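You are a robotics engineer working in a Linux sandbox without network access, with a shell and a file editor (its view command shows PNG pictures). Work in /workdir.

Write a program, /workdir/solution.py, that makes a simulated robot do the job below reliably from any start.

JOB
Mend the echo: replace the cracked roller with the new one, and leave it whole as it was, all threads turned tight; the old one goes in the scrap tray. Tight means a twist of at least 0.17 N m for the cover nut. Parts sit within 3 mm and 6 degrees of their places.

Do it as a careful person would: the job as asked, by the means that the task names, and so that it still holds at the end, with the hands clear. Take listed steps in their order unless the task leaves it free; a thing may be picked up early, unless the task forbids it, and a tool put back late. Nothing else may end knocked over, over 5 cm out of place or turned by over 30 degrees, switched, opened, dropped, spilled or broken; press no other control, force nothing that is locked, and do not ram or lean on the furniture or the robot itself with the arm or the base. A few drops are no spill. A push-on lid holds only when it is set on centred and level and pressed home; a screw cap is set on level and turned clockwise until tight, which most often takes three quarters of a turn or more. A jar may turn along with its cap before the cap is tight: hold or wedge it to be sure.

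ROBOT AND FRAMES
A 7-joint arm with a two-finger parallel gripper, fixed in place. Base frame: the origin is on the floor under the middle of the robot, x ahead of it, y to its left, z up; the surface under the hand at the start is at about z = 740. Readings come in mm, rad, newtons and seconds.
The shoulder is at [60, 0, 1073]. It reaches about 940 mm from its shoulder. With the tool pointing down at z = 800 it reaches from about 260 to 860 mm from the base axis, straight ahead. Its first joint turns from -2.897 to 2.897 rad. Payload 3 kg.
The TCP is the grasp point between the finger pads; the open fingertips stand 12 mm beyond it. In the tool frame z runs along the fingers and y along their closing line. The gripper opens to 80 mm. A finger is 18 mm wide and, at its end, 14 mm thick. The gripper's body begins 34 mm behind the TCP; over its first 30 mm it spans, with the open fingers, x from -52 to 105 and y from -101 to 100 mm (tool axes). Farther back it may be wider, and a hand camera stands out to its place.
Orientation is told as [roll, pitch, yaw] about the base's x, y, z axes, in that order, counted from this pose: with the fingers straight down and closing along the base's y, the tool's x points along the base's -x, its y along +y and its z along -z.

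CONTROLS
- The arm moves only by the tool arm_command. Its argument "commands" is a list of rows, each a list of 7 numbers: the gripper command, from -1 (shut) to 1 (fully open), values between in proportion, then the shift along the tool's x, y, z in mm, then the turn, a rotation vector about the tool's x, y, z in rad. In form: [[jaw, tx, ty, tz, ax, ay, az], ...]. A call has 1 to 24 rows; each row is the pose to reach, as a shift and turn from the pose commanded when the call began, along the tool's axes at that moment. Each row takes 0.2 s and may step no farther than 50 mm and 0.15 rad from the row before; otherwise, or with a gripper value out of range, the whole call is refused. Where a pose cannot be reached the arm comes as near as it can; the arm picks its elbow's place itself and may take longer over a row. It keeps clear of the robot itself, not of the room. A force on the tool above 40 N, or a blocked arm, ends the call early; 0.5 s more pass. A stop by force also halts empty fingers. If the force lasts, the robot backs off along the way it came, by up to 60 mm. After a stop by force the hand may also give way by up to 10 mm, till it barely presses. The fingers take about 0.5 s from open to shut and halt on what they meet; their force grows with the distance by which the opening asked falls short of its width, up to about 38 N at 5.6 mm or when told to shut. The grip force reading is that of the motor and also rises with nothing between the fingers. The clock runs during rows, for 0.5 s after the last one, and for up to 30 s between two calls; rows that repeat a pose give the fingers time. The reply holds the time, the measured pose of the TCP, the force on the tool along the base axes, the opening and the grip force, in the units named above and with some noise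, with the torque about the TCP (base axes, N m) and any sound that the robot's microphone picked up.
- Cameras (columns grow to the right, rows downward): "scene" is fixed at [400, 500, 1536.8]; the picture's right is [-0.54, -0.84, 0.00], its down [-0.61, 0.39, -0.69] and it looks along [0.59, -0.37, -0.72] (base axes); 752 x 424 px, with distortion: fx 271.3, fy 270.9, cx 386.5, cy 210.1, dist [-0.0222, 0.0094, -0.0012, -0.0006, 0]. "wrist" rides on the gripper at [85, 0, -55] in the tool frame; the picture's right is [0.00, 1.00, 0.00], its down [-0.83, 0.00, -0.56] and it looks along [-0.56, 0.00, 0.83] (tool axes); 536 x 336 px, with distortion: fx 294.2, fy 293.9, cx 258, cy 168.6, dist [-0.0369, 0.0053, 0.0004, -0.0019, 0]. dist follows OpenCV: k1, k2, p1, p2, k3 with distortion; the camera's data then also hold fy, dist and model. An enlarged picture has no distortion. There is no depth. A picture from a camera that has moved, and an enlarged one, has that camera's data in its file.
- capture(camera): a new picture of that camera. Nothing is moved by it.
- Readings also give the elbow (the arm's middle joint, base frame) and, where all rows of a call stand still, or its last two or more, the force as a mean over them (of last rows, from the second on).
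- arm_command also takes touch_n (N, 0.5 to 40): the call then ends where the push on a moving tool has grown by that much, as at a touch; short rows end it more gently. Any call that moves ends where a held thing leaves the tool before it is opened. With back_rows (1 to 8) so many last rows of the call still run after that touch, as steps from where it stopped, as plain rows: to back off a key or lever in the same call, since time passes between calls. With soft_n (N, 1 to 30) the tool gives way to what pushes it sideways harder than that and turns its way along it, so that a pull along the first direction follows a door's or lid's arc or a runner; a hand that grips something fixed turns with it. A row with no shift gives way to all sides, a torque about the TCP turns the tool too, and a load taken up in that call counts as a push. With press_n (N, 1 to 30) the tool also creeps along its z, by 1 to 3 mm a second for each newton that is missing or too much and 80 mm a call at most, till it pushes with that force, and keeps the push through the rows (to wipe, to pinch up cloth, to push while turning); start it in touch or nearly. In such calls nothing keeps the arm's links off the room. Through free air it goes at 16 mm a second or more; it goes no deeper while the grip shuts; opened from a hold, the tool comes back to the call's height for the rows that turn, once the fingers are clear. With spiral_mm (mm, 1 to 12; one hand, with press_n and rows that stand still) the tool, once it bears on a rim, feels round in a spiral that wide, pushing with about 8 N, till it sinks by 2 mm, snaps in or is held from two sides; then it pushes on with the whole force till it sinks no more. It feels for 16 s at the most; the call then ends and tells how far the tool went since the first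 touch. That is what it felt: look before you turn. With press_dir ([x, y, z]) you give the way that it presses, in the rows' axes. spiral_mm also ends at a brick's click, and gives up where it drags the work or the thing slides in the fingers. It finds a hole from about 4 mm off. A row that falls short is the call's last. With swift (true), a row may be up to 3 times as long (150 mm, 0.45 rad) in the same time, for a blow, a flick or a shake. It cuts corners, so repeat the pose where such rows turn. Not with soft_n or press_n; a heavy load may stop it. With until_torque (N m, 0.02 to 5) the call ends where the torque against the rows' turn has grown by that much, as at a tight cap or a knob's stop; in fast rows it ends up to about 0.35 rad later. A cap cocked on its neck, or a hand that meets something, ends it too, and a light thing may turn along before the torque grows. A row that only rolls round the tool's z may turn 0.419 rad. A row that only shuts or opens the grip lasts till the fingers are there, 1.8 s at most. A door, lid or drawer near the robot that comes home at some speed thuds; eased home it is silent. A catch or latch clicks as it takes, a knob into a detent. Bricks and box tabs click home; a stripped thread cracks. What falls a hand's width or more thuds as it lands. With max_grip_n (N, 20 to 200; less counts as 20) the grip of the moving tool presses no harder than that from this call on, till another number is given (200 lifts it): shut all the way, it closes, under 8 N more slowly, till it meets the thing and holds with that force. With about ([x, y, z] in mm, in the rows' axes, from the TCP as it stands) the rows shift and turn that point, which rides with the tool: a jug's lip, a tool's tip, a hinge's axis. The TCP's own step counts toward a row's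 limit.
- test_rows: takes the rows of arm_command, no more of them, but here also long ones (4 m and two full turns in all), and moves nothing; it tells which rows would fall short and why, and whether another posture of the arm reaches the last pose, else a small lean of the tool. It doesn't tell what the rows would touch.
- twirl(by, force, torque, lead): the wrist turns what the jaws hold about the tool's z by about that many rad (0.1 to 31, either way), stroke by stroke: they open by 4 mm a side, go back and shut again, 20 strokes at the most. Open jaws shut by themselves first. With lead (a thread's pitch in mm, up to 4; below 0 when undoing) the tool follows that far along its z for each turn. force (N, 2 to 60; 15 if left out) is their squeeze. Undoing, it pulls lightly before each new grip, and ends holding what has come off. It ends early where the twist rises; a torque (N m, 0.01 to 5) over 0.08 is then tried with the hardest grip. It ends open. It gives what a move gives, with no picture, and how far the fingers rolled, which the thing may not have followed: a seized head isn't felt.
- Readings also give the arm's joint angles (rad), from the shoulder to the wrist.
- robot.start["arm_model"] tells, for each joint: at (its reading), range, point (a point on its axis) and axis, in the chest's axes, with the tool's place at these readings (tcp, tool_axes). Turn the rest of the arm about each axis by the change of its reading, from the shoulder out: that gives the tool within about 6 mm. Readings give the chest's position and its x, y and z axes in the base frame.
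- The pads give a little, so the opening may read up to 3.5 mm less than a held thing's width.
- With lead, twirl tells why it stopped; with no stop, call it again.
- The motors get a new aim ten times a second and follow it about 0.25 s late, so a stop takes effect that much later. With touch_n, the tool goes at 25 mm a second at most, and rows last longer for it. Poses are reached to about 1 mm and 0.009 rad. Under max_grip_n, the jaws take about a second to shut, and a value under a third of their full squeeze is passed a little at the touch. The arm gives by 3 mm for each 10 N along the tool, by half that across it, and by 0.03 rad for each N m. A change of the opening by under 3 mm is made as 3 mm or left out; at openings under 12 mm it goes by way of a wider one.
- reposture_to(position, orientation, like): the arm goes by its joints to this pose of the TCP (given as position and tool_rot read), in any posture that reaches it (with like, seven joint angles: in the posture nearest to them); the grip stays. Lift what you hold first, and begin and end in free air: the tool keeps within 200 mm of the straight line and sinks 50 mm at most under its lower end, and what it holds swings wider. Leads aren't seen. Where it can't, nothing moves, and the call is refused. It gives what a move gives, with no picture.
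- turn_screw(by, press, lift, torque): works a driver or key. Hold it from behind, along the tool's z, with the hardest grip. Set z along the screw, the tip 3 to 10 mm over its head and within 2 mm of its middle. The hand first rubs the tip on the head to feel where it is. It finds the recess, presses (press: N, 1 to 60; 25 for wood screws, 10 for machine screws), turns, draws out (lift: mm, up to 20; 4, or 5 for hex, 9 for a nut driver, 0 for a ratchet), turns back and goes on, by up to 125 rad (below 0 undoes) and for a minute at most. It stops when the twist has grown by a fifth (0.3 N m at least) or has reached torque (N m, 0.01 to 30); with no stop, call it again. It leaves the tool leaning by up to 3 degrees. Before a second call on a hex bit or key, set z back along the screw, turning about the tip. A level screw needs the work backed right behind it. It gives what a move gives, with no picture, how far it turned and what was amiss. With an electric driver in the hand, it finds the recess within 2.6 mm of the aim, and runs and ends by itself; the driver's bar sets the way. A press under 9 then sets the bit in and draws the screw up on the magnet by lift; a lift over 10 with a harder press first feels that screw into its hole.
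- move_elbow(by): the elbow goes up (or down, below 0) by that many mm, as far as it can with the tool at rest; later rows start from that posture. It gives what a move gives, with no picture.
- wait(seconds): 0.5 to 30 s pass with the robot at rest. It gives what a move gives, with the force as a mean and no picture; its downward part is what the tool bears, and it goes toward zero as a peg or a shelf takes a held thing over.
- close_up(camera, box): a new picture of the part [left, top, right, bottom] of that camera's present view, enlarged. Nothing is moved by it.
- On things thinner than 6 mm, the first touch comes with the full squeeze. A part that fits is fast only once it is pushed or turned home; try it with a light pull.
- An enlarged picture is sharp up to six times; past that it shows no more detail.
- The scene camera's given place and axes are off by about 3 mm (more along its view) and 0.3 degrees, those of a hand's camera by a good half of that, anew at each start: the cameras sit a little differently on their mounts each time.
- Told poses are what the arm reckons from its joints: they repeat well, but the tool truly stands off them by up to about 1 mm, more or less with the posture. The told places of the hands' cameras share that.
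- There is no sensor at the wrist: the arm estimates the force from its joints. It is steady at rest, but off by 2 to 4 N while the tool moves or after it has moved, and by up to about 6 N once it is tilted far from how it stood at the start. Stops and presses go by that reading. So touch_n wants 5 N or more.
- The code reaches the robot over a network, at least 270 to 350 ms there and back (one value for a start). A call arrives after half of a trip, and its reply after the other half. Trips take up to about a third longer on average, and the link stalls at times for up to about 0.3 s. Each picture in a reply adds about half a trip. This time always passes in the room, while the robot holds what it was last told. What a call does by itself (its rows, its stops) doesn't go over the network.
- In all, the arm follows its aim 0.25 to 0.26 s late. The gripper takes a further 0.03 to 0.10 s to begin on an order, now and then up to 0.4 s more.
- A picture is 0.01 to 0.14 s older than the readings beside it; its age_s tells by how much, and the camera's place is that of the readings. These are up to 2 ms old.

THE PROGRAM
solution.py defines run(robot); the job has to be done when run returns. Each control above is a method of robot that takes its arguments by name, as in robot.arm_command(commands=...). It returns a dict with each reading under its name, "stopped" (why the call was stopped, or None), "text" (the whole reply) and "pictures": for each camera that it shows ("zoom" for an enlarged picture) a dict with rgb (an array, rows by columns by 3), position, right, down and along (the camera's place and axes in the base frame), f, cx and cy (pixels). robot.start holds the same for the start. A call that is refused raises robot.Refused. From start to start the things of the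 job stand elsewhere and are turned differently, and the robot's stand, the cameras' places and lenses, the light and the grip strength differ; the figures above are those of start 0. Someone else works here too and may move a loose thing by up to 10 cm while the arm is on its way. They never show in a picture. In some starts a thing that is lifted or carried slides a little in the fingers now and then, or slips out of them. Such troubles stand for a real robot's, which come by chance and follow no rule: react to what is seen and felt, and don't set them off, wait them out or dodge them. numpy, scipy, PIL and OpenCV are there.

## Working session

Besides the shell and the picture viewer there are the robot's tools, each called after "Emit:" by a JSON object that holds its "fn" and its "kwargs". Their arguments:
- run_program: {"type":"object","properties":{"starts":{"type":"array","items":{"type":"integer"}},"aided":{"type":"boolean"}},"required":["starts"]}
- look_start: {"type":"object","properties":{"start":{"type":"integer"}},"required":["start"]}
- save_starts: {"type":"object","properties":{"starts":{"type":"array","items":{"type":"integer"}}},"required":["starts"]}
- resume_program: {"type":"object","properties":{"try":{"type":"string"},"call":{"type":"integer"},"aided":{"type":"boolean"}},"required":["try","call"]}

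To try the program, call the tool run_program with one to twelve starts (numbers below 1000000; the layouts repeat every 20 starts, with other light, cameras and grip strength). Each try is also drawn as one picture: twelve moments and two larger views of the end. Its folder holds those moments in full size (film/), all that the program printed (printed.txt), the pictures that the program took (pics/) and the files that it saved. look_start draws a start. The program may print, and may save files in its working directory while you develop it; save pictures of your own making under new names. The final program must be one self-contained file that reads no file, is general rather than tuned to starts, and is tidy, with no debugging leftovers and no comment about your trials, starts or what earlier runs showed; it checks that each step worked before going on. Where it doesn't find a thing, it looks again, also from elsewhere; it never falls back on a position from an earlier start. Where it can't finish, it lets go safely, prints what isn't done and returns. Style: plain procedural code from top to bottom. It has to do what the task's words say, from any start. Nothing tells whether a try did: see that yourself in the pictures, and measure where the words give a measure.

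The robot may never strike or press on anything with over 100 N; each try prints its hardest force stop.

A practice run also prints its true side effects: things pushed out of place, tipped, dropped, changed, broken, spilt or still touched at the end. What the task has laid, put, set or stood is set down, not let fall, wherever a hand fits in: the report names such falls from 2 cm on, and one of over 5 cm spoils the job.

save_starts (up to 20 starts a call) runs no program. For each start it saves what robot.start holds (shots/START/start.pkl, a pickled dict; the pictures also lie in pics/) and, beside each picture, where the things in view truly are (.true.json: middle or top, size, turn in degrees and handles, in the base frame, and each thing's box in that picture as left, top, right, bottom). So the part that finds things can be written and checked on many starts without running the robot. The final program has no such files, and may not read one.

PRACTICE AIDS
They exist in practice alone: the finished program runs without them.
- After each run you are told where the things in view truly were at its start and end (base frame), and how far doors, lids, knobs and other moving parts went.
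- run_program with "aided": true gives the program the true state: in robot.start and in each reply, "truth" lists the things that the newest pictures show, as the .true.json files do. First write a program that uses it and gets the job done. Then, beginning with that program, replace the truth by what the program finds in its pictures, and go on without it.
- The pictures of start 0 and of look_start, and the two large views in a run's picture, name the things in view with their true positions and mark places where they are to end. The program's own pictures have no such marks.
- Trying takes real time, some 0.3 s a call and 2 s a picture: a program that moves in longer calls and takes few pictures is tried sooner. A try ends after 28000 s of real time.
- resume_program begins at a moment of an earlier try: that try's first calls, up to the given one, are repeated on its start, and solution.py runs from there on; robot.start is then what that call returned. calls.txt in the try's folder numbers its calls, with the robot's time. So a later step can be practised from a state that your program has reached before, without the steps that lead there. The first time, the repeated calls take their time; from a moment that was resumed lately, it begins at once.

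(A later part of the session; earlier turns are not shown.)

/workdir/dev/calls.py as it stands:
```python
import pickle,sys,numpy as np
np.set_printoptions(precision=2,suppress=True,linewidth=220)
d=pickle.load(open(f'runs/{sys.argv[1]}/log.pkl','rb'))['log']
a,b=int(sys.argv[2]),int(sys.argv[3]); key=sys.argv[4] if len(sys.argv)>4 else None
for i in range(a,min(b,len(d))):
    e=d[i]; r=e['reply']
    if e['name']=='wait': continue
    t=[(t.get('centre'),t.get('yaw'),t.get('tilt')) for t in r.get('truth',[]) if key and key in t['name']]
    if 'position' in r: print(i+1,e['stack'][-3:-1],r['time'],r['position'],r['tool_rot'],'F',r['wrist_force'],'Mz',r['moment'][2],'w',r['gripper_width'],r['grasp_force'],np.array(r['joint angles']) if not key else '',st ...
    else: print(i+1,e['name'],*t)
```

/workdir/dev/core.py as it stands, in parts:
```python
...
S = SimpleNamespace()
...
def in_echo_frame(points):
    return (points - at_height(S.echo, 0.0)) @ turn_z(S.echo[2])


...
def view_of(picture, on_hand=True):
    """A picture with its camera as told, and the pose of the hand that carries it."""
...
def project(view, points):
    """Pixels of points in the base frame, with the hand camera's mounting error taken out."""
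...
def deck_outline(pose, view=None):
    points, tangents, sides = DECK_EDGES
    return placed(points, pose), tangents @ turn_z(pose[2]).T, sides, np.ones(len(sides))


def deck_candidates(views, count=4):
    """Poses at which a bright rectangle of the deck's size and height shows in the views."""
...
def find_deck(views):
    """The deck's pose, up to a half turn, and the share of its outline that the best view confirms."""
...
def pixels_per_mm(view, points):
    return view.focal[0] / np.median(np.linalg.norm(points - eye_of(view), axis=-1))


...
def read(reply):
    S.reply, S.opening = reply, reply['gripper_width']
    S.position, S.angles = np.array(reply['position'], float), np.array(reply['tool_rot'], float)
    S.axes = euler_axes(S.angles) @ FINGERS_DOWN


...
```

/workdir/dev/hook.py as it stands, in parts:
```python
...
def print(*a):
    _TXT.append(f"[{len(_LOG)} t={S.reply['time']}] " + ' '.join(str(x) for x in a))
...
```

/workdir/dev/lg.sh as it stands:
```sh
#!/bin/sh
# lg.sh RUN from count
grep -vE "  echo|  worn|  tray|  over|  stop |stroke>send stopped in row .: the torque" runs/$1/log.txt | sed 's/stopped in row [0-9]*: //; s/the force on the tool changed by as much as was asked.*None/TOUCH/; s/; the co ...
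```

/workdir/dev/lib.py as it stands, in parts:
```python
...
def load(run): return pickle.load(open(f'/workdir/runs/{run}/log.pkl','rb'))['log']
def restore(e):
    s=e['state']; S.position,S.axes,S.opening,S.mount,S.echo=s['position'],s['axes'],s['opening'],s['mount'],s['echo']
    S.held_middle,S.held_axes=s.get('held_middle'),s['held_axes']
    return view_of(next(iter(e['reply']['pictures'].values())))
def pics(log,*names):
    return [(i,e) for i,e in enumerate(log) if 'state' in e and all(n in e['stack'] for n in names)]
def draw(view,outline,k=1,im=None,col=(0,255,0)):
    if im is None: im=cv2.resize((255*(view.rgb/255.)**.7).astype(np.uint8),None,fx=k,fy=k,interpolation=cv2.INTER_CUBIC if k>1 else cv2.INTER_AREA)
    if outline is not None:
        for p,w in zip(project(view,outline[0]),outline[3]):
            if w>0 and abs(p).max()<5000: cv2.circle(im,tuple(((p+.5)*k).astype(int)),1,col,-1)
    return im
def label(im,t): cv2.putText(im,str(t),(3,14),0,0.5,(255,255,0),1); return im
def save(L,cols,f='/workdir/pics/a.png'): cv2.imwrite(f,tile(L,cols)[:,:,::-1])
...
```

```bash
cd /workdir; cat > dev/drops.py <<'E'
exec(open('/workdir/dev/lib.py').read())
# outcome of every drop: first locate zoom pictures in which the truth lists the part
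L=[]
for run in sys.argv[1:]:
    log=load(run); last=None
    idx=[i for i,e in enumerate(log) if 'search' in e['stack'] and not any('search' in log[k]['stack'] for k in range(max(0,i-1),i))]
    for i0 in idx:
        e=next(e for e in log[i0:] if 'state' in e); items=e['state']['items']
        lost=[it for it in items if it['lost']]
        if not lost: continue
        it=lost[0]; S.echo=e['state']['echo']
        T=[]
        for k in range(i0,min(i0+14,len(log))):
            T+=[t for t in log[k]['reply'].get('truth',[]) if t['name']==it['name'] and 'centre' in t and all(np.linalg.norm(o['middle']-t['centre'])>6 for o in items if o is not it)]
        if not T: print(run,i0,it['name'],'from',in_echo_frame(it['middle']).round(),'NOT IN VIEW'); continue
        t=T[-1]; c=np.array(t['centre'],float)
        print(run[4:],i0,it['name'],'from',in_echo_frame(it['middle']).round(),'to',in_echo_frame(c).round(),'tilt',t['tilt'])
        best=None
        for k in range(i0,min(i0+45,len(log))):
            if log[k]['name']=='close_up' or (log[k]['name']=='capture'):
                v=restore(log[k]); p=project(v,c)
                if 60<p[0]<476 and 50<p[1]<286 and any(np.linalg.norm(np.array(u.get('centre',(0,0,0)))-c)<3 for u in log[k]['reply'].get('truth',[])):
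                    s=pixels_per_mm(v,c)
                    if best is None or s>best[0]+0.1: best=s,v,p
        if best and t['tilt']>5:
            s,v,p=best; h=int((130 if 'head' in it['name'] else 30)*s); im=np.pad(draw(v,None),((h,h),(h,h),(0,0)))[int(p[1]):int(p[1])+2*h,int(p[0]):int(p[0])+2*h]
            L.append(label(cv2.resize(im,(260,260),interpolation=cv2.INTER_CUBIC),f"{run[9:]} {i0} t{t['tilt']}"))
save(L,6)
E
python3 dev/drops.py 020_start40 020_start41 020_start42 020_start45 020_start48 020_start50 020_start52
```

```text
start40 61 cover nut from [-57.  17. 856.] to [-65.  43. 816.] tilt 133
start40 131 cover nut from [ 87. -13. 866.] to [ 98. -26. 848.] tilt 0
start40 160 cover nut from [ 56.  22. 854.] to [ 66.   9. 814.] tilt 90
start41 161 roller cap from [ 24.  -6. 844.] to [ 18.   5. 808.] tilt 180
start42 61 cover nut from [-93. -21. 866.] to [-98. -25. 848.] tilt 0
start42 151 cover nut from [ 74.   1. 856.] to [ 360. -747.   12.] tilt 90
start42 297 cover nut from [ 18.  72. 815.] to [ 360. -747.   12.] tilt 90
start45 65 cover nut from [-94. -22. 865.] to [-98. -25. 848.] tilt 0
start45 168 head cover from [ 14. -32. 878.] to [  0. -25. 826.] tilt 0
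start45 315 head cover from [113. -81. 878.] to [ 176. -112.  750.] tilt 180
start48 65 cover nut from [-95. -22. 866.] to [-98. -25. 848.] tilt 0
start48 94 cover nut from [-68.   6. 861.] to [-73.  -1. 844.] tilt 0
start48 119 cover nut from [-65.   8. 858.] to [-75.  -0. 844.] tilt 0
start48 197 cover nut from [ 93. -22. 866.] to [ 84. -29. 848.] tilt 90
start48 224 cover nut from [ 152. -127.  809.] to [ 136. -119.  752.] tilt 90
start48 302 cracked roller from [143.   7. 862.] to [114.  -2. 809.] tilt 0
start48 350 cracked roller from [222.  29. 815.] to [207.  25. 751.] tilt 0
start48 460 cover nut from [-84. -12. 865.] to [ 137. -118.  752.] tilt 90
start48 601 cover nut from [ 152. -161.  752.] to [ 153. -183.  752.] tilt 90
start48 626 cover nut from [ 158. -174.  785.] to [ 158. -200.  752.] tilt 90
start48 651 cover nut from [ 158. -200.  775.] to [ 184. -199.  750.] tilt 42
start48 676 cover nut from [ 186. -200.  806.] to [ 139. -205.  747.] tilt 180
start48 703 cover nut from [ 140. -206.  796.] to [ 138. -206.  747.] tilt 180
start48 805 cover nut from [ 144. -219.  796.] to [ 144. -219.  747.] tilt 180
start48 831 cover nut from [ 144. -219.  796.] to [ 142. -219.  747.] tilt 180
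start48 857 cover nut from [ 142. -219.  798.] to [ 138. -215.  747.] tilt 180
start50 231 new roller from [-138.  246.  793.] to [-137.  246.  747.] tilt 0
start50 256 new roller from [-71. 144. 787.] to [-87. 165. 747.] tilt 0
start50 325 roller cap from [ 11.  15. 837.] to [  2.  28. 808.] tilt 0
start50 351 roller cap from [ 36. -25. 844.] to [ 22.  -3. 808.] tilt 0
start52 61 cover nut from [-67.   7. 862.] to [-74.  -1. 844.] tilt 0
start52 164 head cover from [ 32. -77. 862.] to [  15. -165.  750.] tilt 180
start52 199 roller cap from [ 18.   5. 840.] to [-18.   9. 811.] tilt 86
```

View /workdir/pics/a.png

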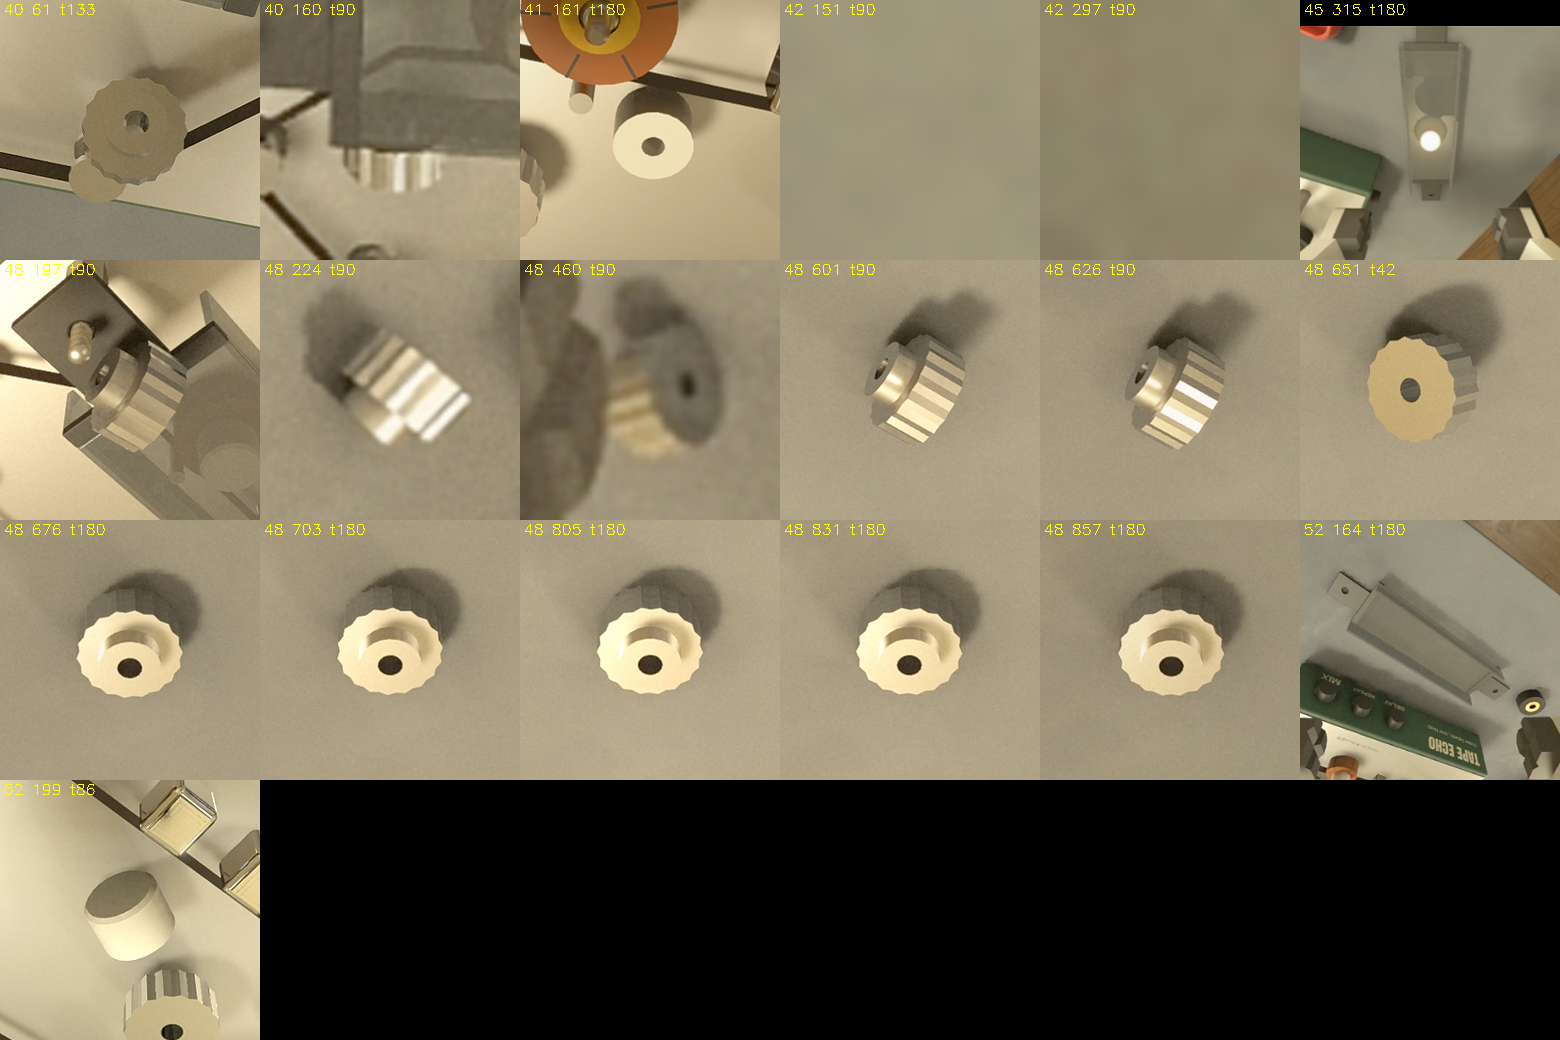

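```bash
cd /workdir; dev/lg.sh 020_start48 575 400 150 | grep -vE "carry|aim|TOUCH|touch|held |search" | sed 's/\[0\.[^]]*\] //' | head -52; echo; dev/lg.sh 020_start52 200 12 140| sed 's/\[0\.[^]]*\] //' ; dev/lg.sh 020_start50 350 8 140| sed 's/\[0\.[^]]*\] //' ; python3 dev/calls.py 020_start37 0 23 | cut -c1-200 | sed 's/F \[.*Mz[^[]*//'
```

```text
575 locate cover nut [666.16 341.51 850.61] [ 0.56 15.35 0.98] tilt 61
579 locate cover nut [663.52 342.66 851.89] [ 6.92 -4.5 2.25] tilt 56
583 locate cover nut [610.11 217.6 751.65] [-1.49 -0.56 0. ] tilt 90
583 grasp cover nut 93.9 4.5 0.07 -0.42 15.0
591 place cover nut 3.0 [578.03 186.02 756.12] 0.2 -0.32 -0.64
594 set down cover nut [-0.13 0.38 0.48]
601 locate cover nut [561.05 177.12 749.74] [-16.34 -8.96 -1.87] tilt 114
615 locate cover nut [557.74 175.09 751.65] [ 1.35 -1.98 0. ] tilt 90
615 grasp cover nut 63.7 4.5 0.19 0.32 15.0
623 place cover nut 1.7 [571.73 173.98 755.7 ] 0.21 -0.32 -2.75
623 INJECT cover nut 3 7
624 Trying again: the cover nut slipped out of the fingers
640 locate cover nut [544.25 164.67 751.65] [ 0.68 -1.49 0. ] tilt 90
640 grasp cover nut 47.2 3.0 -1.36 -0.2 23.0
648 place cover nut 6.6 [545.69 161.78 756.49] -1.35 0.68 1.37
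648 INJECT cover nut 3 10
649 Trying again: the cover nut slipped out of the fingers
665 locate cover nut [555.04 139.86 749.04] [-3.92 4.56 1.54] tilt 42
665 grasp cover nut 26.6 4.5 1.8 0.0 23.0
673 place cover nut 9.1 [553.61 141.82 756.49] 1.83 0.68 0.72
673 INJECT cover nut 6 8
674 Trying again: the cover nut slipped out of the fingers
692 locate cover nut [531.97 179.25 747.5 ] [1.05 0.67 0. ] tilt 180
692 grasp cover nut 97.1 8.5 0.44 -0.32 23.0
700 place cover nut 1.8 [537.38 184.36 758.8 ] 0.43 0.68 2.82
700 INJECT cover nut 2 12
701 Trying again: the cover nut slipped out of the fingers
718 locate cover nut [530.65 179.99 747.5 ] [-0.78 1.34 0. ] tilt 180
718 grasp cover nut 97.1 8.5 0.57 -0.32 23.0
726 place cover nut 2.6 [534.74 185.51 758.07] 0.69 0.68 2.82
729 set down cover nut [0.56 0.09 0.53]
737 locate cover nut [524.11 169.04 747.5 ] [ -7.83 -10.57 -6.27] tilt 180
737 grasp cover nut 97.2 8.5 0.58 -0.32 23.0
745 place cover nut 2.7 [527.86 189.94 758.19] 0.68 0.68 2.82
748 set down cover nut [0.44 0.66 0.41]
756 locate cover nut [517.37 174.76 747.5 ] [-7.56 -9.81 -6.28] tilt 180
756 grasp cover nut 97.2 8.5 0.57 -0.32 23.0
764 place cover nut 2.7 [537.63 180.17 758.51] 0.7 0.68 2.83
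767 set down cover nut [-0.33 0.53 0.39]
775 locate cover nut [528.26 164.91 747.5 ] [-5.63 -9.6 -6.28] tilt 180
775 grasp cover nut 97.2 8.5 0.59 -0.32 23.0
783 place cover nut 2.6 [531.53 186.93 758.43] 0.69 0.68 2.82
786 set down cover nut [-0.43 0.67 0.17]
794 locate cover nut [521.19 170.98 747.5 ] [ -6.29 -10.08 -6.27] tilt 180
794 grasp cover nut 97.2 8.5 0.58 -0.32 23.0
802 place cover nut 2.5 [524.47 192.67 758.51] 0.67 0.68 2.82
802 INJECT cover nut 2 12
803 Trying again: the cover nut slipped out of the fingers
820 locate cover nut [520.59 169.01 747.5 ] [-0.14 1.39 0. ] tilt 180
820 grasp cover nut 97.2 8.5 0.58 -0.32 23.0
828 place cover nut 2.3 [523.89 190.32 758.76] 0.67 0.68 2.82
828 INJECT cover nut 3 12

210 search roller cap [610.54 402.5 802. ] | 0.59 [587. 429. 811.] 0.0 | 0.50 [596. 369. 824.] 1.0 | 0.44 [578. 405. 811.] 0.0 | 0.44 [656. 
214 locate roller cap [587.37 430.9 811. ] [0.83 1.4 0. ] tilt 90
214 grasp roller cap 179.0 4.5 1.24 0.0 17.0
217 aim roller cap 0.76 [-0.19 -0.14 0. ]
220 Trying again: the fingers met something on their way down
226 locate roller cap [587.27 430.71 811. ] [ 0.09 -0.06 0. ] tilt 90
226 grasp roller cap 175.7 3.0 -0.34 0.32 12.0
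229 aim roller cap 0.7 [-0.46 0.55 0. ]
233 Trying again: the fingers met something on their way down
240 locate roller cap [587.56 430.91 811. ] [ 0.76 -0.35 0. ] tilt 90
240 grasp roller cap 175.7 3.0 -0.34 0.32 12.0
243 aim roller cap 0.7 [-0.69 0.18 0. ]
362 search roller cap [568.79 103.31 802. ] | 0.68 [566. 130. 808.] 1.0 | 0.57 [563. 109. 824.] 1.0 | 0.51 [533. 55. 794.] 0.0 | 0.50 [626. 
366 locate roller cap [564.92 129.47 808. ] [-0.87 -0.84 0. ] tilt 0
366 grasp roller cap 116.2 9.0 -0.41 0.0 17.0
369 aim roller cap 0.77 [-0.18 -0.07 0. ]
372 Trying again: the fingers met something on their way down
378 locate roller cap [564.87 129.63 808. ] [0.13 0.23 0. ] tilt 0
378 grasp roller cap 116.2 9.0 -0.41 0.0 17.0
381 aim roller cap 0.74 [-0.35 -0.34 0. ]
1 ['move', 'follow'] 2.9 [320.6, 435.2, 1069.8] [0.0, -0.002, 0.0] [ 0.99 -0.12  0.04  2.21  0.    1.05  1.03]  
2 ['move', 'follow'] 5.3 [355.9, 391.0, 1070.8] [0.005, 0.331, 0.928] [ 0.95  0.03 -0.03  1.99  0.    1.46 -0.01]  
3 capture
4 ['move', 'follow'] 7.7 [179.7, 475.6, 1068.5] [-0.005, 0.333, 1.321] [ 1.13  0.04  0.2   1.99 -0.01  1.45  0.01]  
5 capture
6 ['move', 'follow'] 9.9 [-13.6, 485.0, 1070.1] [0.0, 0.328, 1.722] [ 1.3   0.03  0.42  1.99 -0.01  1.45  0.01]  
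7 capture
8 ['move', 'follow'] 16.2 [455.9, 287.9, 1070.2] [-0.002, 0.328, 0.627] [ 0.79  0.03 -0.16  1.99  0.    1.45 -0.  ]  
9 capture
10 ['move', 'follow'] 18.3 [310.0, 421.1, 1069.8] [-0.002, 0.332, 1.032] [ 0.98  0.03  0.06  1.99 -0.    1.45  0.01]  
11 capture
12 ['move', 'follow'] 20.5 [128.2, 484.7, 1070.7] [-0.003, 0.328, 1.431] [ 1.15  0.03  0.28  1.99 -0.01  1.45  0.01]  
13 capture
14 ['move', 'follow'] 25.8 [-108.2, 459.7, 1072.4] [0.007, 0.323, 1.927] [ 1.37  0.03  0.56  1.99 -0.01  1.45  0.  ]  
15 capture
16 ['move', 'follow'] 29.4 [-274.9, 357.9, 1068.6] [-0.007, 0.334, 2.323] [ 0.92  0.34  1.53  1.98 -0.29  1.5   0.25]  
17 capture
18 ['move', 'follow'] 32.4 [-388.1, 199.0, 1071.8] [0.004, 0.326, 2.718] [ 1.4   1.01  1.76  1.92 -0.78  1.8   0.67]  
19 capture
20 ['move', 'follow'] 38.2 [-304.9, 178.1, 1071.4] [0.003, 0.326, 2.471] [ 1.41  1.73  2.11  2.14 -1.03  2.23  1.29]  
21 capture
22 ['move', 'follow'] 39.6 [-303.3, 177.8, 1071.3] [0.005, 0.326, 2.471] [ 1.4   1.73  2.11  2.15 -1.03  2.23  1.29]  
23 capture
```

```bash
cd /workdir; cat > dev/t16.py <<'E'
exec(open('/workdir/dev/lib.py').read())
L=[]
for run in sys.argv[1:]:
    log=load(run); P=pics(log,'find_echo')[:3]
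    views=[]
    for i,e in P:
        s=e['state']; S.position,S.axes,S.opening,S.mount=s['position'],s['axes'],s['opening'],np.zeros(6); views.append(view_of(e['reply']['pictures']['wrist']))
    print(run,np.array(deck_candidates(views))); pose,share=find_deck(views); print(pose,share)
    L+=[draw(v,deck_outline(pose)) for v in views]
save(L,3)
E
python3 dev/t16.py 020_start37 016_start37
```

```text
020_start37 [[177.   462.     0.79]
 [213.   498.     0.84]
 [129.   507.     0.84]
 [138.   420.     0.79]]
[173.35 463.72   0.81] 0.5729166666666666
016_start37 [[177.   462.     0.79]
 [213.   498.     0.84]
 [129.   507.     0.84]
 [135.   417.     0.79]]
[173.55 463.67   0.81] 0.625
```

View /workdir/pics/a.png

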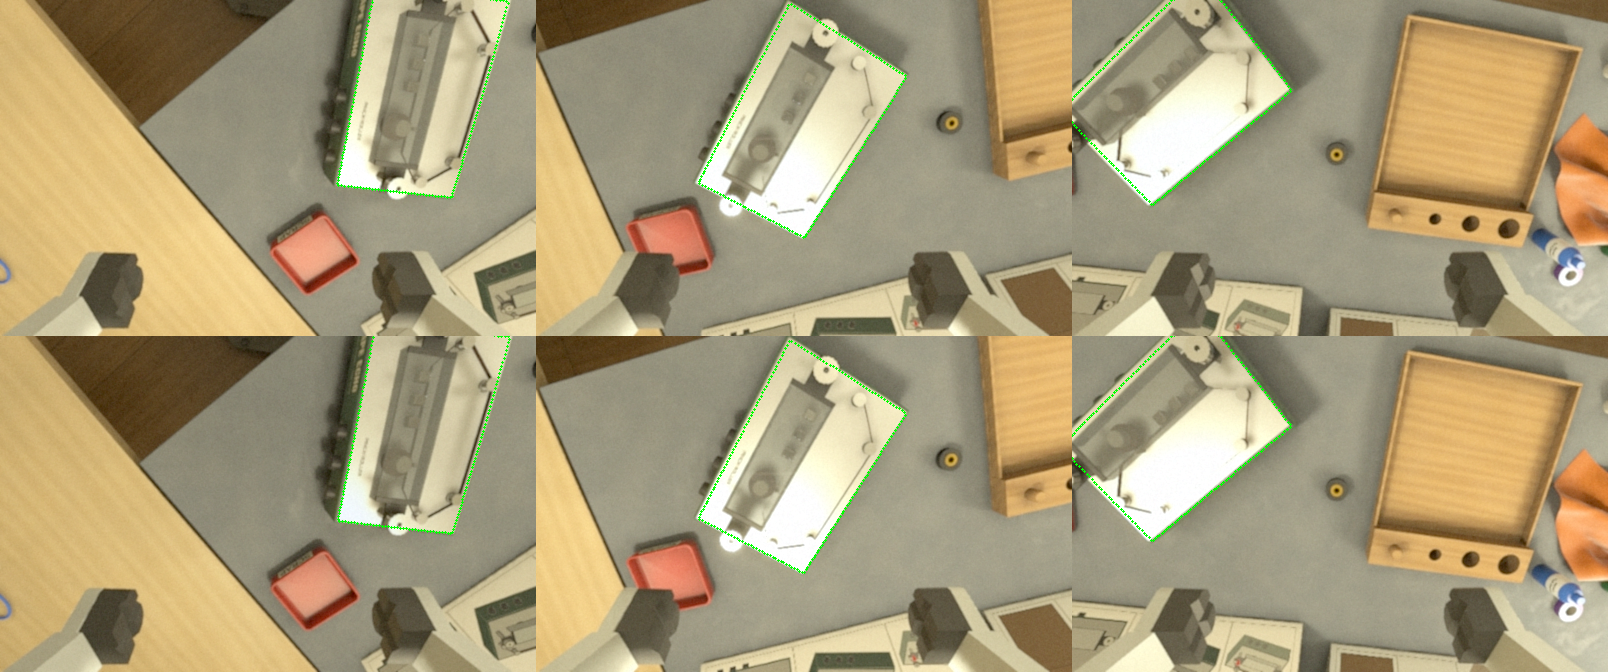

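```bash
cd /workdir; ls; wc -l src/*; cat dev/build.sh; cat src/a_head.py src/b_vision.py
```

```text
dev
pics
runs
shots
solution.py
src
src_v1
start0
  131 src/a_head.py
  202 src/b_vision.py
  189 src/c_parts.py
  198 src/d_plan.py
  118 src/e_motion.py
  194 src/f_find.py
  300 src/g_job.py
 1332 total
#!/bin/sh
cd /workdir; cat src/[a-z]_*.py > dev/core.py
if [ "$1" = final ]; then cp dev/core.py solution.py; else cat dev/core.py dev/hook.py | sed "s/^_DROP = .*/_DROP = ${1:-0.0}/" > solution.py; fi
python3 -c "import ast;ast.parse(open('/workdir/solution.py').read())"; wc -l solution.py
"""Replace the tape echo's cracked pinch roller.

The nuts, the head cover and the roller's cap come off and are set aside, the cracked roller goes
into the scrap tray, and the echo is put together again around the new roller. Every step looks for
its part first and again afterwards, and is done over until the part is where it belongs.
Lengths are in mm and angles in rad. Places on the echo are told in its own frame: the origin is the
middle of the deck, x runs along the cover and y towards the rear.
"""
from types import SimpleNamespace

import cv2
import numpy as np
from scipy.ndimage import gaussian_filter1d, map_coordinates
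from scipy.spatial.transform import Rotation

UP = np.array([0.0, 0.0, 1.0])
FINGERS_DOWN = np.diag([-1.0, 1.0, -1.0])
SHOULDER = np.array([60.0, 0.0])
SHOULDER_Z = 1073.0

TABLE_Z = 740.0
DECK_Z = 802.0
DECK_HALF = (116.0, 76.0)
STUDS = ((-98.0, -25.0), (98.0, -25.0))
SPINDLE = (36.0, -25.0)
COVER_MIDDLE = (0.0, -25.0)
NUT_SPOTS = ((-46.0, 27.0), (52.0, 28.0))
CAP_SPOT = (4.0, 27.0)
TAPE_LOOP = ((-72, -9), (67, -9), (101, 19), (73, 61), (-62, 63), (-101, 20), (-72, -9))
# The echo's body, knobs, tape guides, heads, capstan, spindle and studs: x, y, half x, half y, top.
FIXTURES = ((0, 0, 119, 79, DECK_Z), (48, -85, 43, 5, 785),
            (-59.5, 59.5, 6, 6, 815), (70, 57.5, 6, 6, 815), (-97.5, 20.5, 6, 6, 815), (97.5, 21.5, 6, 6, 815),
            (-56, -16.5, 5, 5, 814), (-33, -16.5, 5, 5, 814), (-9.5, -16.5, 5, 5, 814), (36, -6, 2, 2, 820),
            (36, -25, 2, 2, 827), (-98, -25, 4, 4, 847), (98, -25, 4, 4, 847))
THREAD_STROKES = 12
TRAVEL_Z = 900.0
LEAN_RANGE = (-0.42, 0.75)
CELL = 4.0
MAP_HALF = 1000.0

# width: the opening read when the part is held. grip: the TCP's height over its middle. squeeze: in newtons.
# seat: the height of its middle when fitted. tip: the same when it stands on the tip of its pin.
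# rings: the round edges seen from above and from below, each as (radius, depth, side), where side 1 is
# brighter inside, -1 darker and 0 either. wall: the depths under the top between which it has its full radius.
NUT = SimpleNamespace(radius=11.65, height=15.0, width=23.0, grip=8.5, squeeze=200, seat=843.5, tip=854.5,
                      rings=(((11.65, 0, 0), (2.77, 0, -1)), ((11.65, 5, 0), (7.0, 0, 0), (2.77, 0, -1))),
                      wall=(0.0, 10.0), score=0.5)
CAP = SimpleNamespace(radius=9.0, height=12.0, width=17.0, grip=9.0, squeeze=30, seat=825.0, tip=833.0,
                      rings=(((8.0, 0, 0), (9.0, 1, 0)), ((9.0, 0, 0), (4.0, 0, -1))), wall=(1.0, 12.3), score=0.5)
ROLLER = SimpleNamespace(radius=15.5, height=14.0, width=30.4, grip=7.6, squeeze=25, seat=811.0, tip=834.0,
                         rings=(((15.5, 0.5, 0), (8.04, 0, 1), (4.1, 0, -1)),) * 2, wall=(0.5, 13.5), score=0.5)
COVER = SimpleNamespace(radius=25.0, height=20.0, width=49.5, grip=5.5, squeeze=25, seat=826.0, tip=840.0, score=0.35)

S = SimpleNamespace()


class Setback(Exception):
    """A step went wrong and can be tried again."""


class Unfinished(Exception):
    """The job cannot go on."""


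# ---------------------------------------------------------------- geometry

def wrap(angle):
    return (angle + np.pi) % (2 * np.pi) - np.pi


def heading(angle):
    return np.array([np.cos(angle), np.sin(angle), 0.0])


def unit(vectors):
    return vectors / np.maximum(np.linalg.norm(vectors, axis=-1, keepdims=True), 1e-9)


def turn_z(angle):
    return Rotation.from_euler('z', angle).as_matrix()


def euler_axes(angles):
    return Rotation.from_euler('xyz', angles).as_matrix()


def tool_axes(yaw, pitch=0.0):
    return euler_axes([0.0, pitch, yaw]) @ FINGERS_DOWN


def yaw_of(axes):
    return np.arctan2(axes[1, 0], axes[0, 0])


def azimuth(point):
    return np.arctan2(point[1] - SHOULDER[1], point[0] - SHOULDER[0])


def reach_of(points):
    return np.linalg.norm(np.asarray(points)[..., :2] - SHOULDER, axis=-1)


def at_height(points, z):
    points = np.asarray(points, float)[..., :2]
    return np.concatenate([points, np.full(points.shape[:-1] + (1,), z)], -1)


def placed(points, pose):
    """Points of a thing that stands at pose, which is x, y and yaw, in the base frame."""
    return points @ turn_z(pose[2]).T + at_height(pose, 0.0)


def on_echo(place, z):
    return placed(at_height(place, z), S.echo)


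def in_echo_frame(points):
    return (points - at_height(S.echo, 0.0)) @ turn_z(S.echo[2])


def square_grid(middle, half, step, z):
    line = np.arange(-half, half + step / 2, step)
    return at_height(np.stack(np.meshgrid(middle[0] + line, middle[1] + line), -1), z)


def block(xs, ys, zs, step):
    """Points no more than step apart that fill a box, given by its ranges along x, y and z."""
    lines = [np.linspace(low, high, int(np.ceil((high - low) / step)) + 1) for low, high in (xs, ys, zs)]
    return np.stack(np.meshgrid(*lines), -1).reshape(-1, 3)


# ---------------------------------------------------------------- pictures and edges

def view_of(picture, on_hand=True):
    """A picture with its camera as told, and the pose of the hand that carries it."""
    return SimpleNamespace(
        rgb=picture['rgb'], grey=picture['rgb'].astype(np.float32) @ np.float32([0.5, 0.4, 0.1]),
        told_eye=np.array(picture['position'], float),
        told_axes=np.array([picture['right'], picture['down'], picture['along']], float).T,
        focal=np.array([picture['f'], picture.get('fy', picture['f'])]),
        centre=np.array([picture['cx'], picture['cy']]) - 0.5, dist=picture.get('dist', np.zeros(5)),
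        on_hand=on_hand, position=S.position, axes=S.axes, opening=S.opening)


def eye_of(view):
    return view.told_eye + view.axes @ S.mount[:3] * view.on_hand


def project(view, points):
    """Pixels of points in the base frame, with the hand camera's mounting error taken out."""
    axes = Rotation.from_rotvec(view.axes @ S.mount[3:] * view.on_hand).as_matrix() @ view.told_axes
    local = (points - eye_of(view)) @ axes
    depth = np.maximum(local[..., 2], 1.0)
    x, y = np.clip(local[..., 0] / depth, -2, 2), np.clip(local[..., 1] / depth, -2, 2)
    k1, k2, p1, p2, k3 = view.dist
    r2 = x * x + y * y
    scale = 1 + r2 * (k1 + r2 * (k2 + r2 * k3))
    bent = np.stack([x * scale + 2 * p1 * x * y + p2 * (r2 + 2 * x * x),
                     y * scale + 2 * p2 * x * y + p1 * (r2 + 2 * y * y)], -1)
    return np.where(local[..., 2:] > 1, bent * view.focal + view.centre, -1e4)


def shown(view, points, pixels, margin=2):
    """Which of the points are inside the picture and not behind a finger."""
    rows, columns = view.grey.shape
    inside = (pixels > margin).all(-1) & (pixels < np.array([columns, rows]) - 1 - margin).all(-1)
    if not view.on_hand:
        return inside
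    eye = (eye_of(view) - view.position) @ view.axes
    ray = (points - eye_of(view)) @ view.axes
    share = -eye[0] / np.minimum(ray[..., 0], -1e-6)
    hit = eye + share[..., None] * ray
    return inside & ~((share < 0.9) & (hit[..., 2] < 22) & (abs(hit[..., 1]) > view.opening / 2 - 6))


def sample(image, pixels):
    """Image values at an array (rows, columns, 2) of pixel places."""
    return cv2.remap(image, pixels.astype(np.float32), None, cv2.INTER_LINEAR, borderMode=cv2.BORDER_REPLICATE)


def gradient(grey, blur):
    smooth = cv2.GaussianBlur(np.log(grey + 20), (0, 0), blur)
    return np.dstack([cv2.Sobel(smooth, cv2.CV_32F, 1, 0), cv2.Sobel(smooth, cv2.CV_32F, 0, 1)]) * blur / 8


def edge_pixels(view, points, tangents):
    """Pixels of an outline and the normals that point to its left, which is a top face's inside."""
    pixels = project(view, points)
    along = unit(project(view, points + 0.2 * tangents) - pixels)
    return pixels, np.stack([along[..., 1], -along[..., 0]], -1)


def edge_support(view, slopes, outline):
    """How well each of many outlines lies on the picture's edges, from 0 to 1."""
    points, tangents, sides, weights = outline
    pixels, normals = edge_pixels(view, points, tangents)
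    slope = sample(slopes, pixels)
    across = (slope * normals).sum(-1)
    along2 = (slope * slope).sum(-1) - across ** 2
    support = across ** 2 / (across ** 2 + 4 * along2 + 0.018 ** 2) * (across * sides >= 0)
    seen = weights * shown(view, points, pixels)
    return (support * seen).sum(-1) / np.maximum(seen.sum(-1), 0.8 * weights.sum(-1))


def find_edges(view, outline, reach):
    """The strongest edge within reach (pixels) of each point of an outline, and how many were sought."""
    points, tangents, sides, weights = outline
    pixels, normals = edge_pixels(view, points, tangents)
    index = np.flatnonzero(shown(view, points, pixels, reach + 2) & (weights > 0))
    pixels, normals, sides = pixels[index], normals[index], sides[index, None]
    steps = np.arange(-reach - 2, reach + 2.1, 0.25)
    lines = pixels[:, None] + steps[:, None] * normals[:, None]
    aside = normals[:, None, ::-1] * [1, -1]
    profile = sum(map_coordinates(view.grey, np.moveaxis(lines + k * aside, -1, 0)[::-1], order=1, mode='nearest')
                  for k in (-1, 0, 1)) / 3
    slope = 4 * gaussian_filter1d(profile, 3, axis=1, order=1)
    slope = np.where(sides == 0, abs(slope), slope * sides)
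    best = np.argmax(slope[:, 8:-8], axis=1) + 8
    before, peak, after = (slope[np.arange(len(index)), best + k] for k in (-1, 0, 1))
    offset = steps[best] + 0.125 * (before - after) / np.minimum(before - 2 * peak + after, -1e-6)
    good = (peak > 1 + 0.02 * profile.mean(1)) & (peak > before) & (peak > after)
    return index[good], (pixels + offset[:, None] * normals)[good], normals[good], len(index)


def fit_edges(views, outline_of, start, spread, reaches):
    """Fit the numbers of outline_of(numbers, view) to the edges in the views.

    spread is how far each number may be from its start. Returns the numbers, the share of the
    visible outline that was found on an edge, and how many points that is.
    """
    start, spread = np.array(start, float), np.array(spread, float)
    numbers = start.copy()
    for reach in reaches:
        edges = [find_edges(view, outline_of(numbers, view), reach) for view in views]

        def misfit(trial):
            return np.concatenate([((project(view, outline_of(trial, view)[0][index]) - pixels) * normals).sum(-1)
                                   for view, (index, pixels, normals, _) in zip(views, edges)])

        for _ in range(5):
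            errors = misfit(numbers)
            jacobian = np.array([misfit(numbers + 0.01 * step) - errors for step in np.diag(spread)]).T / 0.01
            trust = 1 / (1 + (errors / (0.2 * reach)) ** 2)
            normal = jacobian.T @ (jacobian * trust[:, None]) + np.eye(len(spread))
            numbers -= spread * np.linalg.solve(normal, jacobian.T @ (errors * trust) + (numbers - start) / spread)
    found = int((abs(misfit(numbers)) < 0.4 * reaches[-1]).sum())
    return numbers, found / max(1, sum(edge[3] for edge in edges)), found


def polyline(corners, step, side, z):
    """Points, tangents and sides along level, straight edges."""
    points, tangents = [], []
    for a, b in zip(at_height(corners[:-1], z), at_height(corners[1:], z)):
        count = max(1, round(np.linalg.norm(b - a) / step))
        points += [a + (b - a) * (i + 0.5) / count for i in range(count)]
        tangents += [unit(b - a)] * count
    return np.array(points), np.array(tangents), np.full(len(points), side)


# ---------------------------------------------------------------- the echo

DECK_EDGES = polyline(np.array([(-1, -1), (1, -1), (1, 1), (-1, 1), (-1, -1)]) * DECK_HALF, 4.0, 1, DECK_Z)


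def deck_outline(pose, view=None):
    points, tangents, sides = DECK_EDGES
    return placed(points, pose), tangents @ turn_z(pose[2]).T, sides, np.ones(len(sides))


def deck_candidates(views, count=4):
    """Poses at which a bright rectangle of the deck's size and height shows in the views."""
    grid = square_grid((0, 0), 900, 3.0, DECK_Z)
    field, seen = np.zeros(grid.shape[:2] + (2,), np.float32), np.zeros(grid.shape[:2], np.float32)
    for view in views:
        pixels = project(view, grid)
        visible = shown(view, grid, pixels, 5)
        slope = gradient(sample(cv2.GaussianBlur(view.grey, (0, 0), 0.7), pixels), 1.3)
        field += visible[..., None] * slope / (np.linalg.norm(slope, axis=-1, keepdims=True) + 0.08)
        seen += visible
    field /= np.sqrt(np.maximum(seen, 1))[..., None]
    best, best_yaw = np.zeros_like(seen), np.zeros_like(seen)
    for yaw in np.arange(0, np.pi, np.pi / 60):
        points, tangents = deck_outline((0, 0, yaw))[:2]
        kernel = np.zeros((97, 97, 2), np.float32)
        cells = np.round(points[:, :2] / 3).astype(int) + 48
        np.add.at(kernel, (cells[:, 1], cells[:, 0]), np.cross(UP, tangents)[:, :2])
        score = sum(cv2.filter2D(field[..., k], -1, kernel[..., k]) for k in (0, 1))
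        best_yaw[score > best] = yaw
        best = np.maximum(best, score)
    best[(reach_of(grid) < 250) | (reach_of(grid) > 850)] = 0
    poses = []
    for _ in range(count):
        cell = np.unravel_index(np.argmax(best), best.shape)
        poses.append(np.array([*grid[cell][:2], best_yaw[cell]]))
        best[np.linalg.norm(grid - grid[cell], axis=-1) < 50] = 0
    return poses


def find_deck(views):
    """The deck's pose, up to a half turn, and the share of its outline that the best view confirms."""
    results = []
    for pose in deck_candidates(views):
        for view in views:
            fitted, share, found = fit_edges([view], deck_outline, pose, (5, 5, 0.05), (7, 4, 3))
            results.append((min(share, found / len(DECK_EDGES[0]) / 0.8), fitted))
    share, pose = max(results, key=lambda result: result[0])
    return pose, share


def face_front(views, pose):
    """Turn a deck pose by half a turn if the dark cover lies on its rear half."""
    strip = np.stack(np.meshgrid(np.arange(-60, 61, 5.0), np.arange(-35, -19, 5.0)), -1)
    brightness = []
    for yaw in (pose[2], pose[2] + np.pi):
        points = placed(at_height(strip, COVER.seat + COVER.height / 2), (pose[0], pose[1], yaw))
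        values = [sample(view.grey, project(view, points))[shown(view, points, project(view, points))]
                  for view in views]
        brightness.append(np.median(np.concatenate(values)))
    return np.array([pose[0], pose[1], wrap(pose[2] + np.pi * (brightness[0] > brightness[1]))])


def calibrate(views):
    """Fit the echo's pose and the hand camera's mounting error to the deck as seen from all sides."""
    def outline_of(numbers, view):
        S.mount = numbers[3:]
        return deck_outline(numbers)

    numbers, share, _ = fit_edges(views, outline_of, [*S.echo, *S.mount],
                                  (5, 5, 0.05, 2, 2, 3, 0.005, 0.005, 0.005), (9, 6, 3, 2))
    S.echo, S.mount = numbers[:3], numbers[3:]
    return share
```

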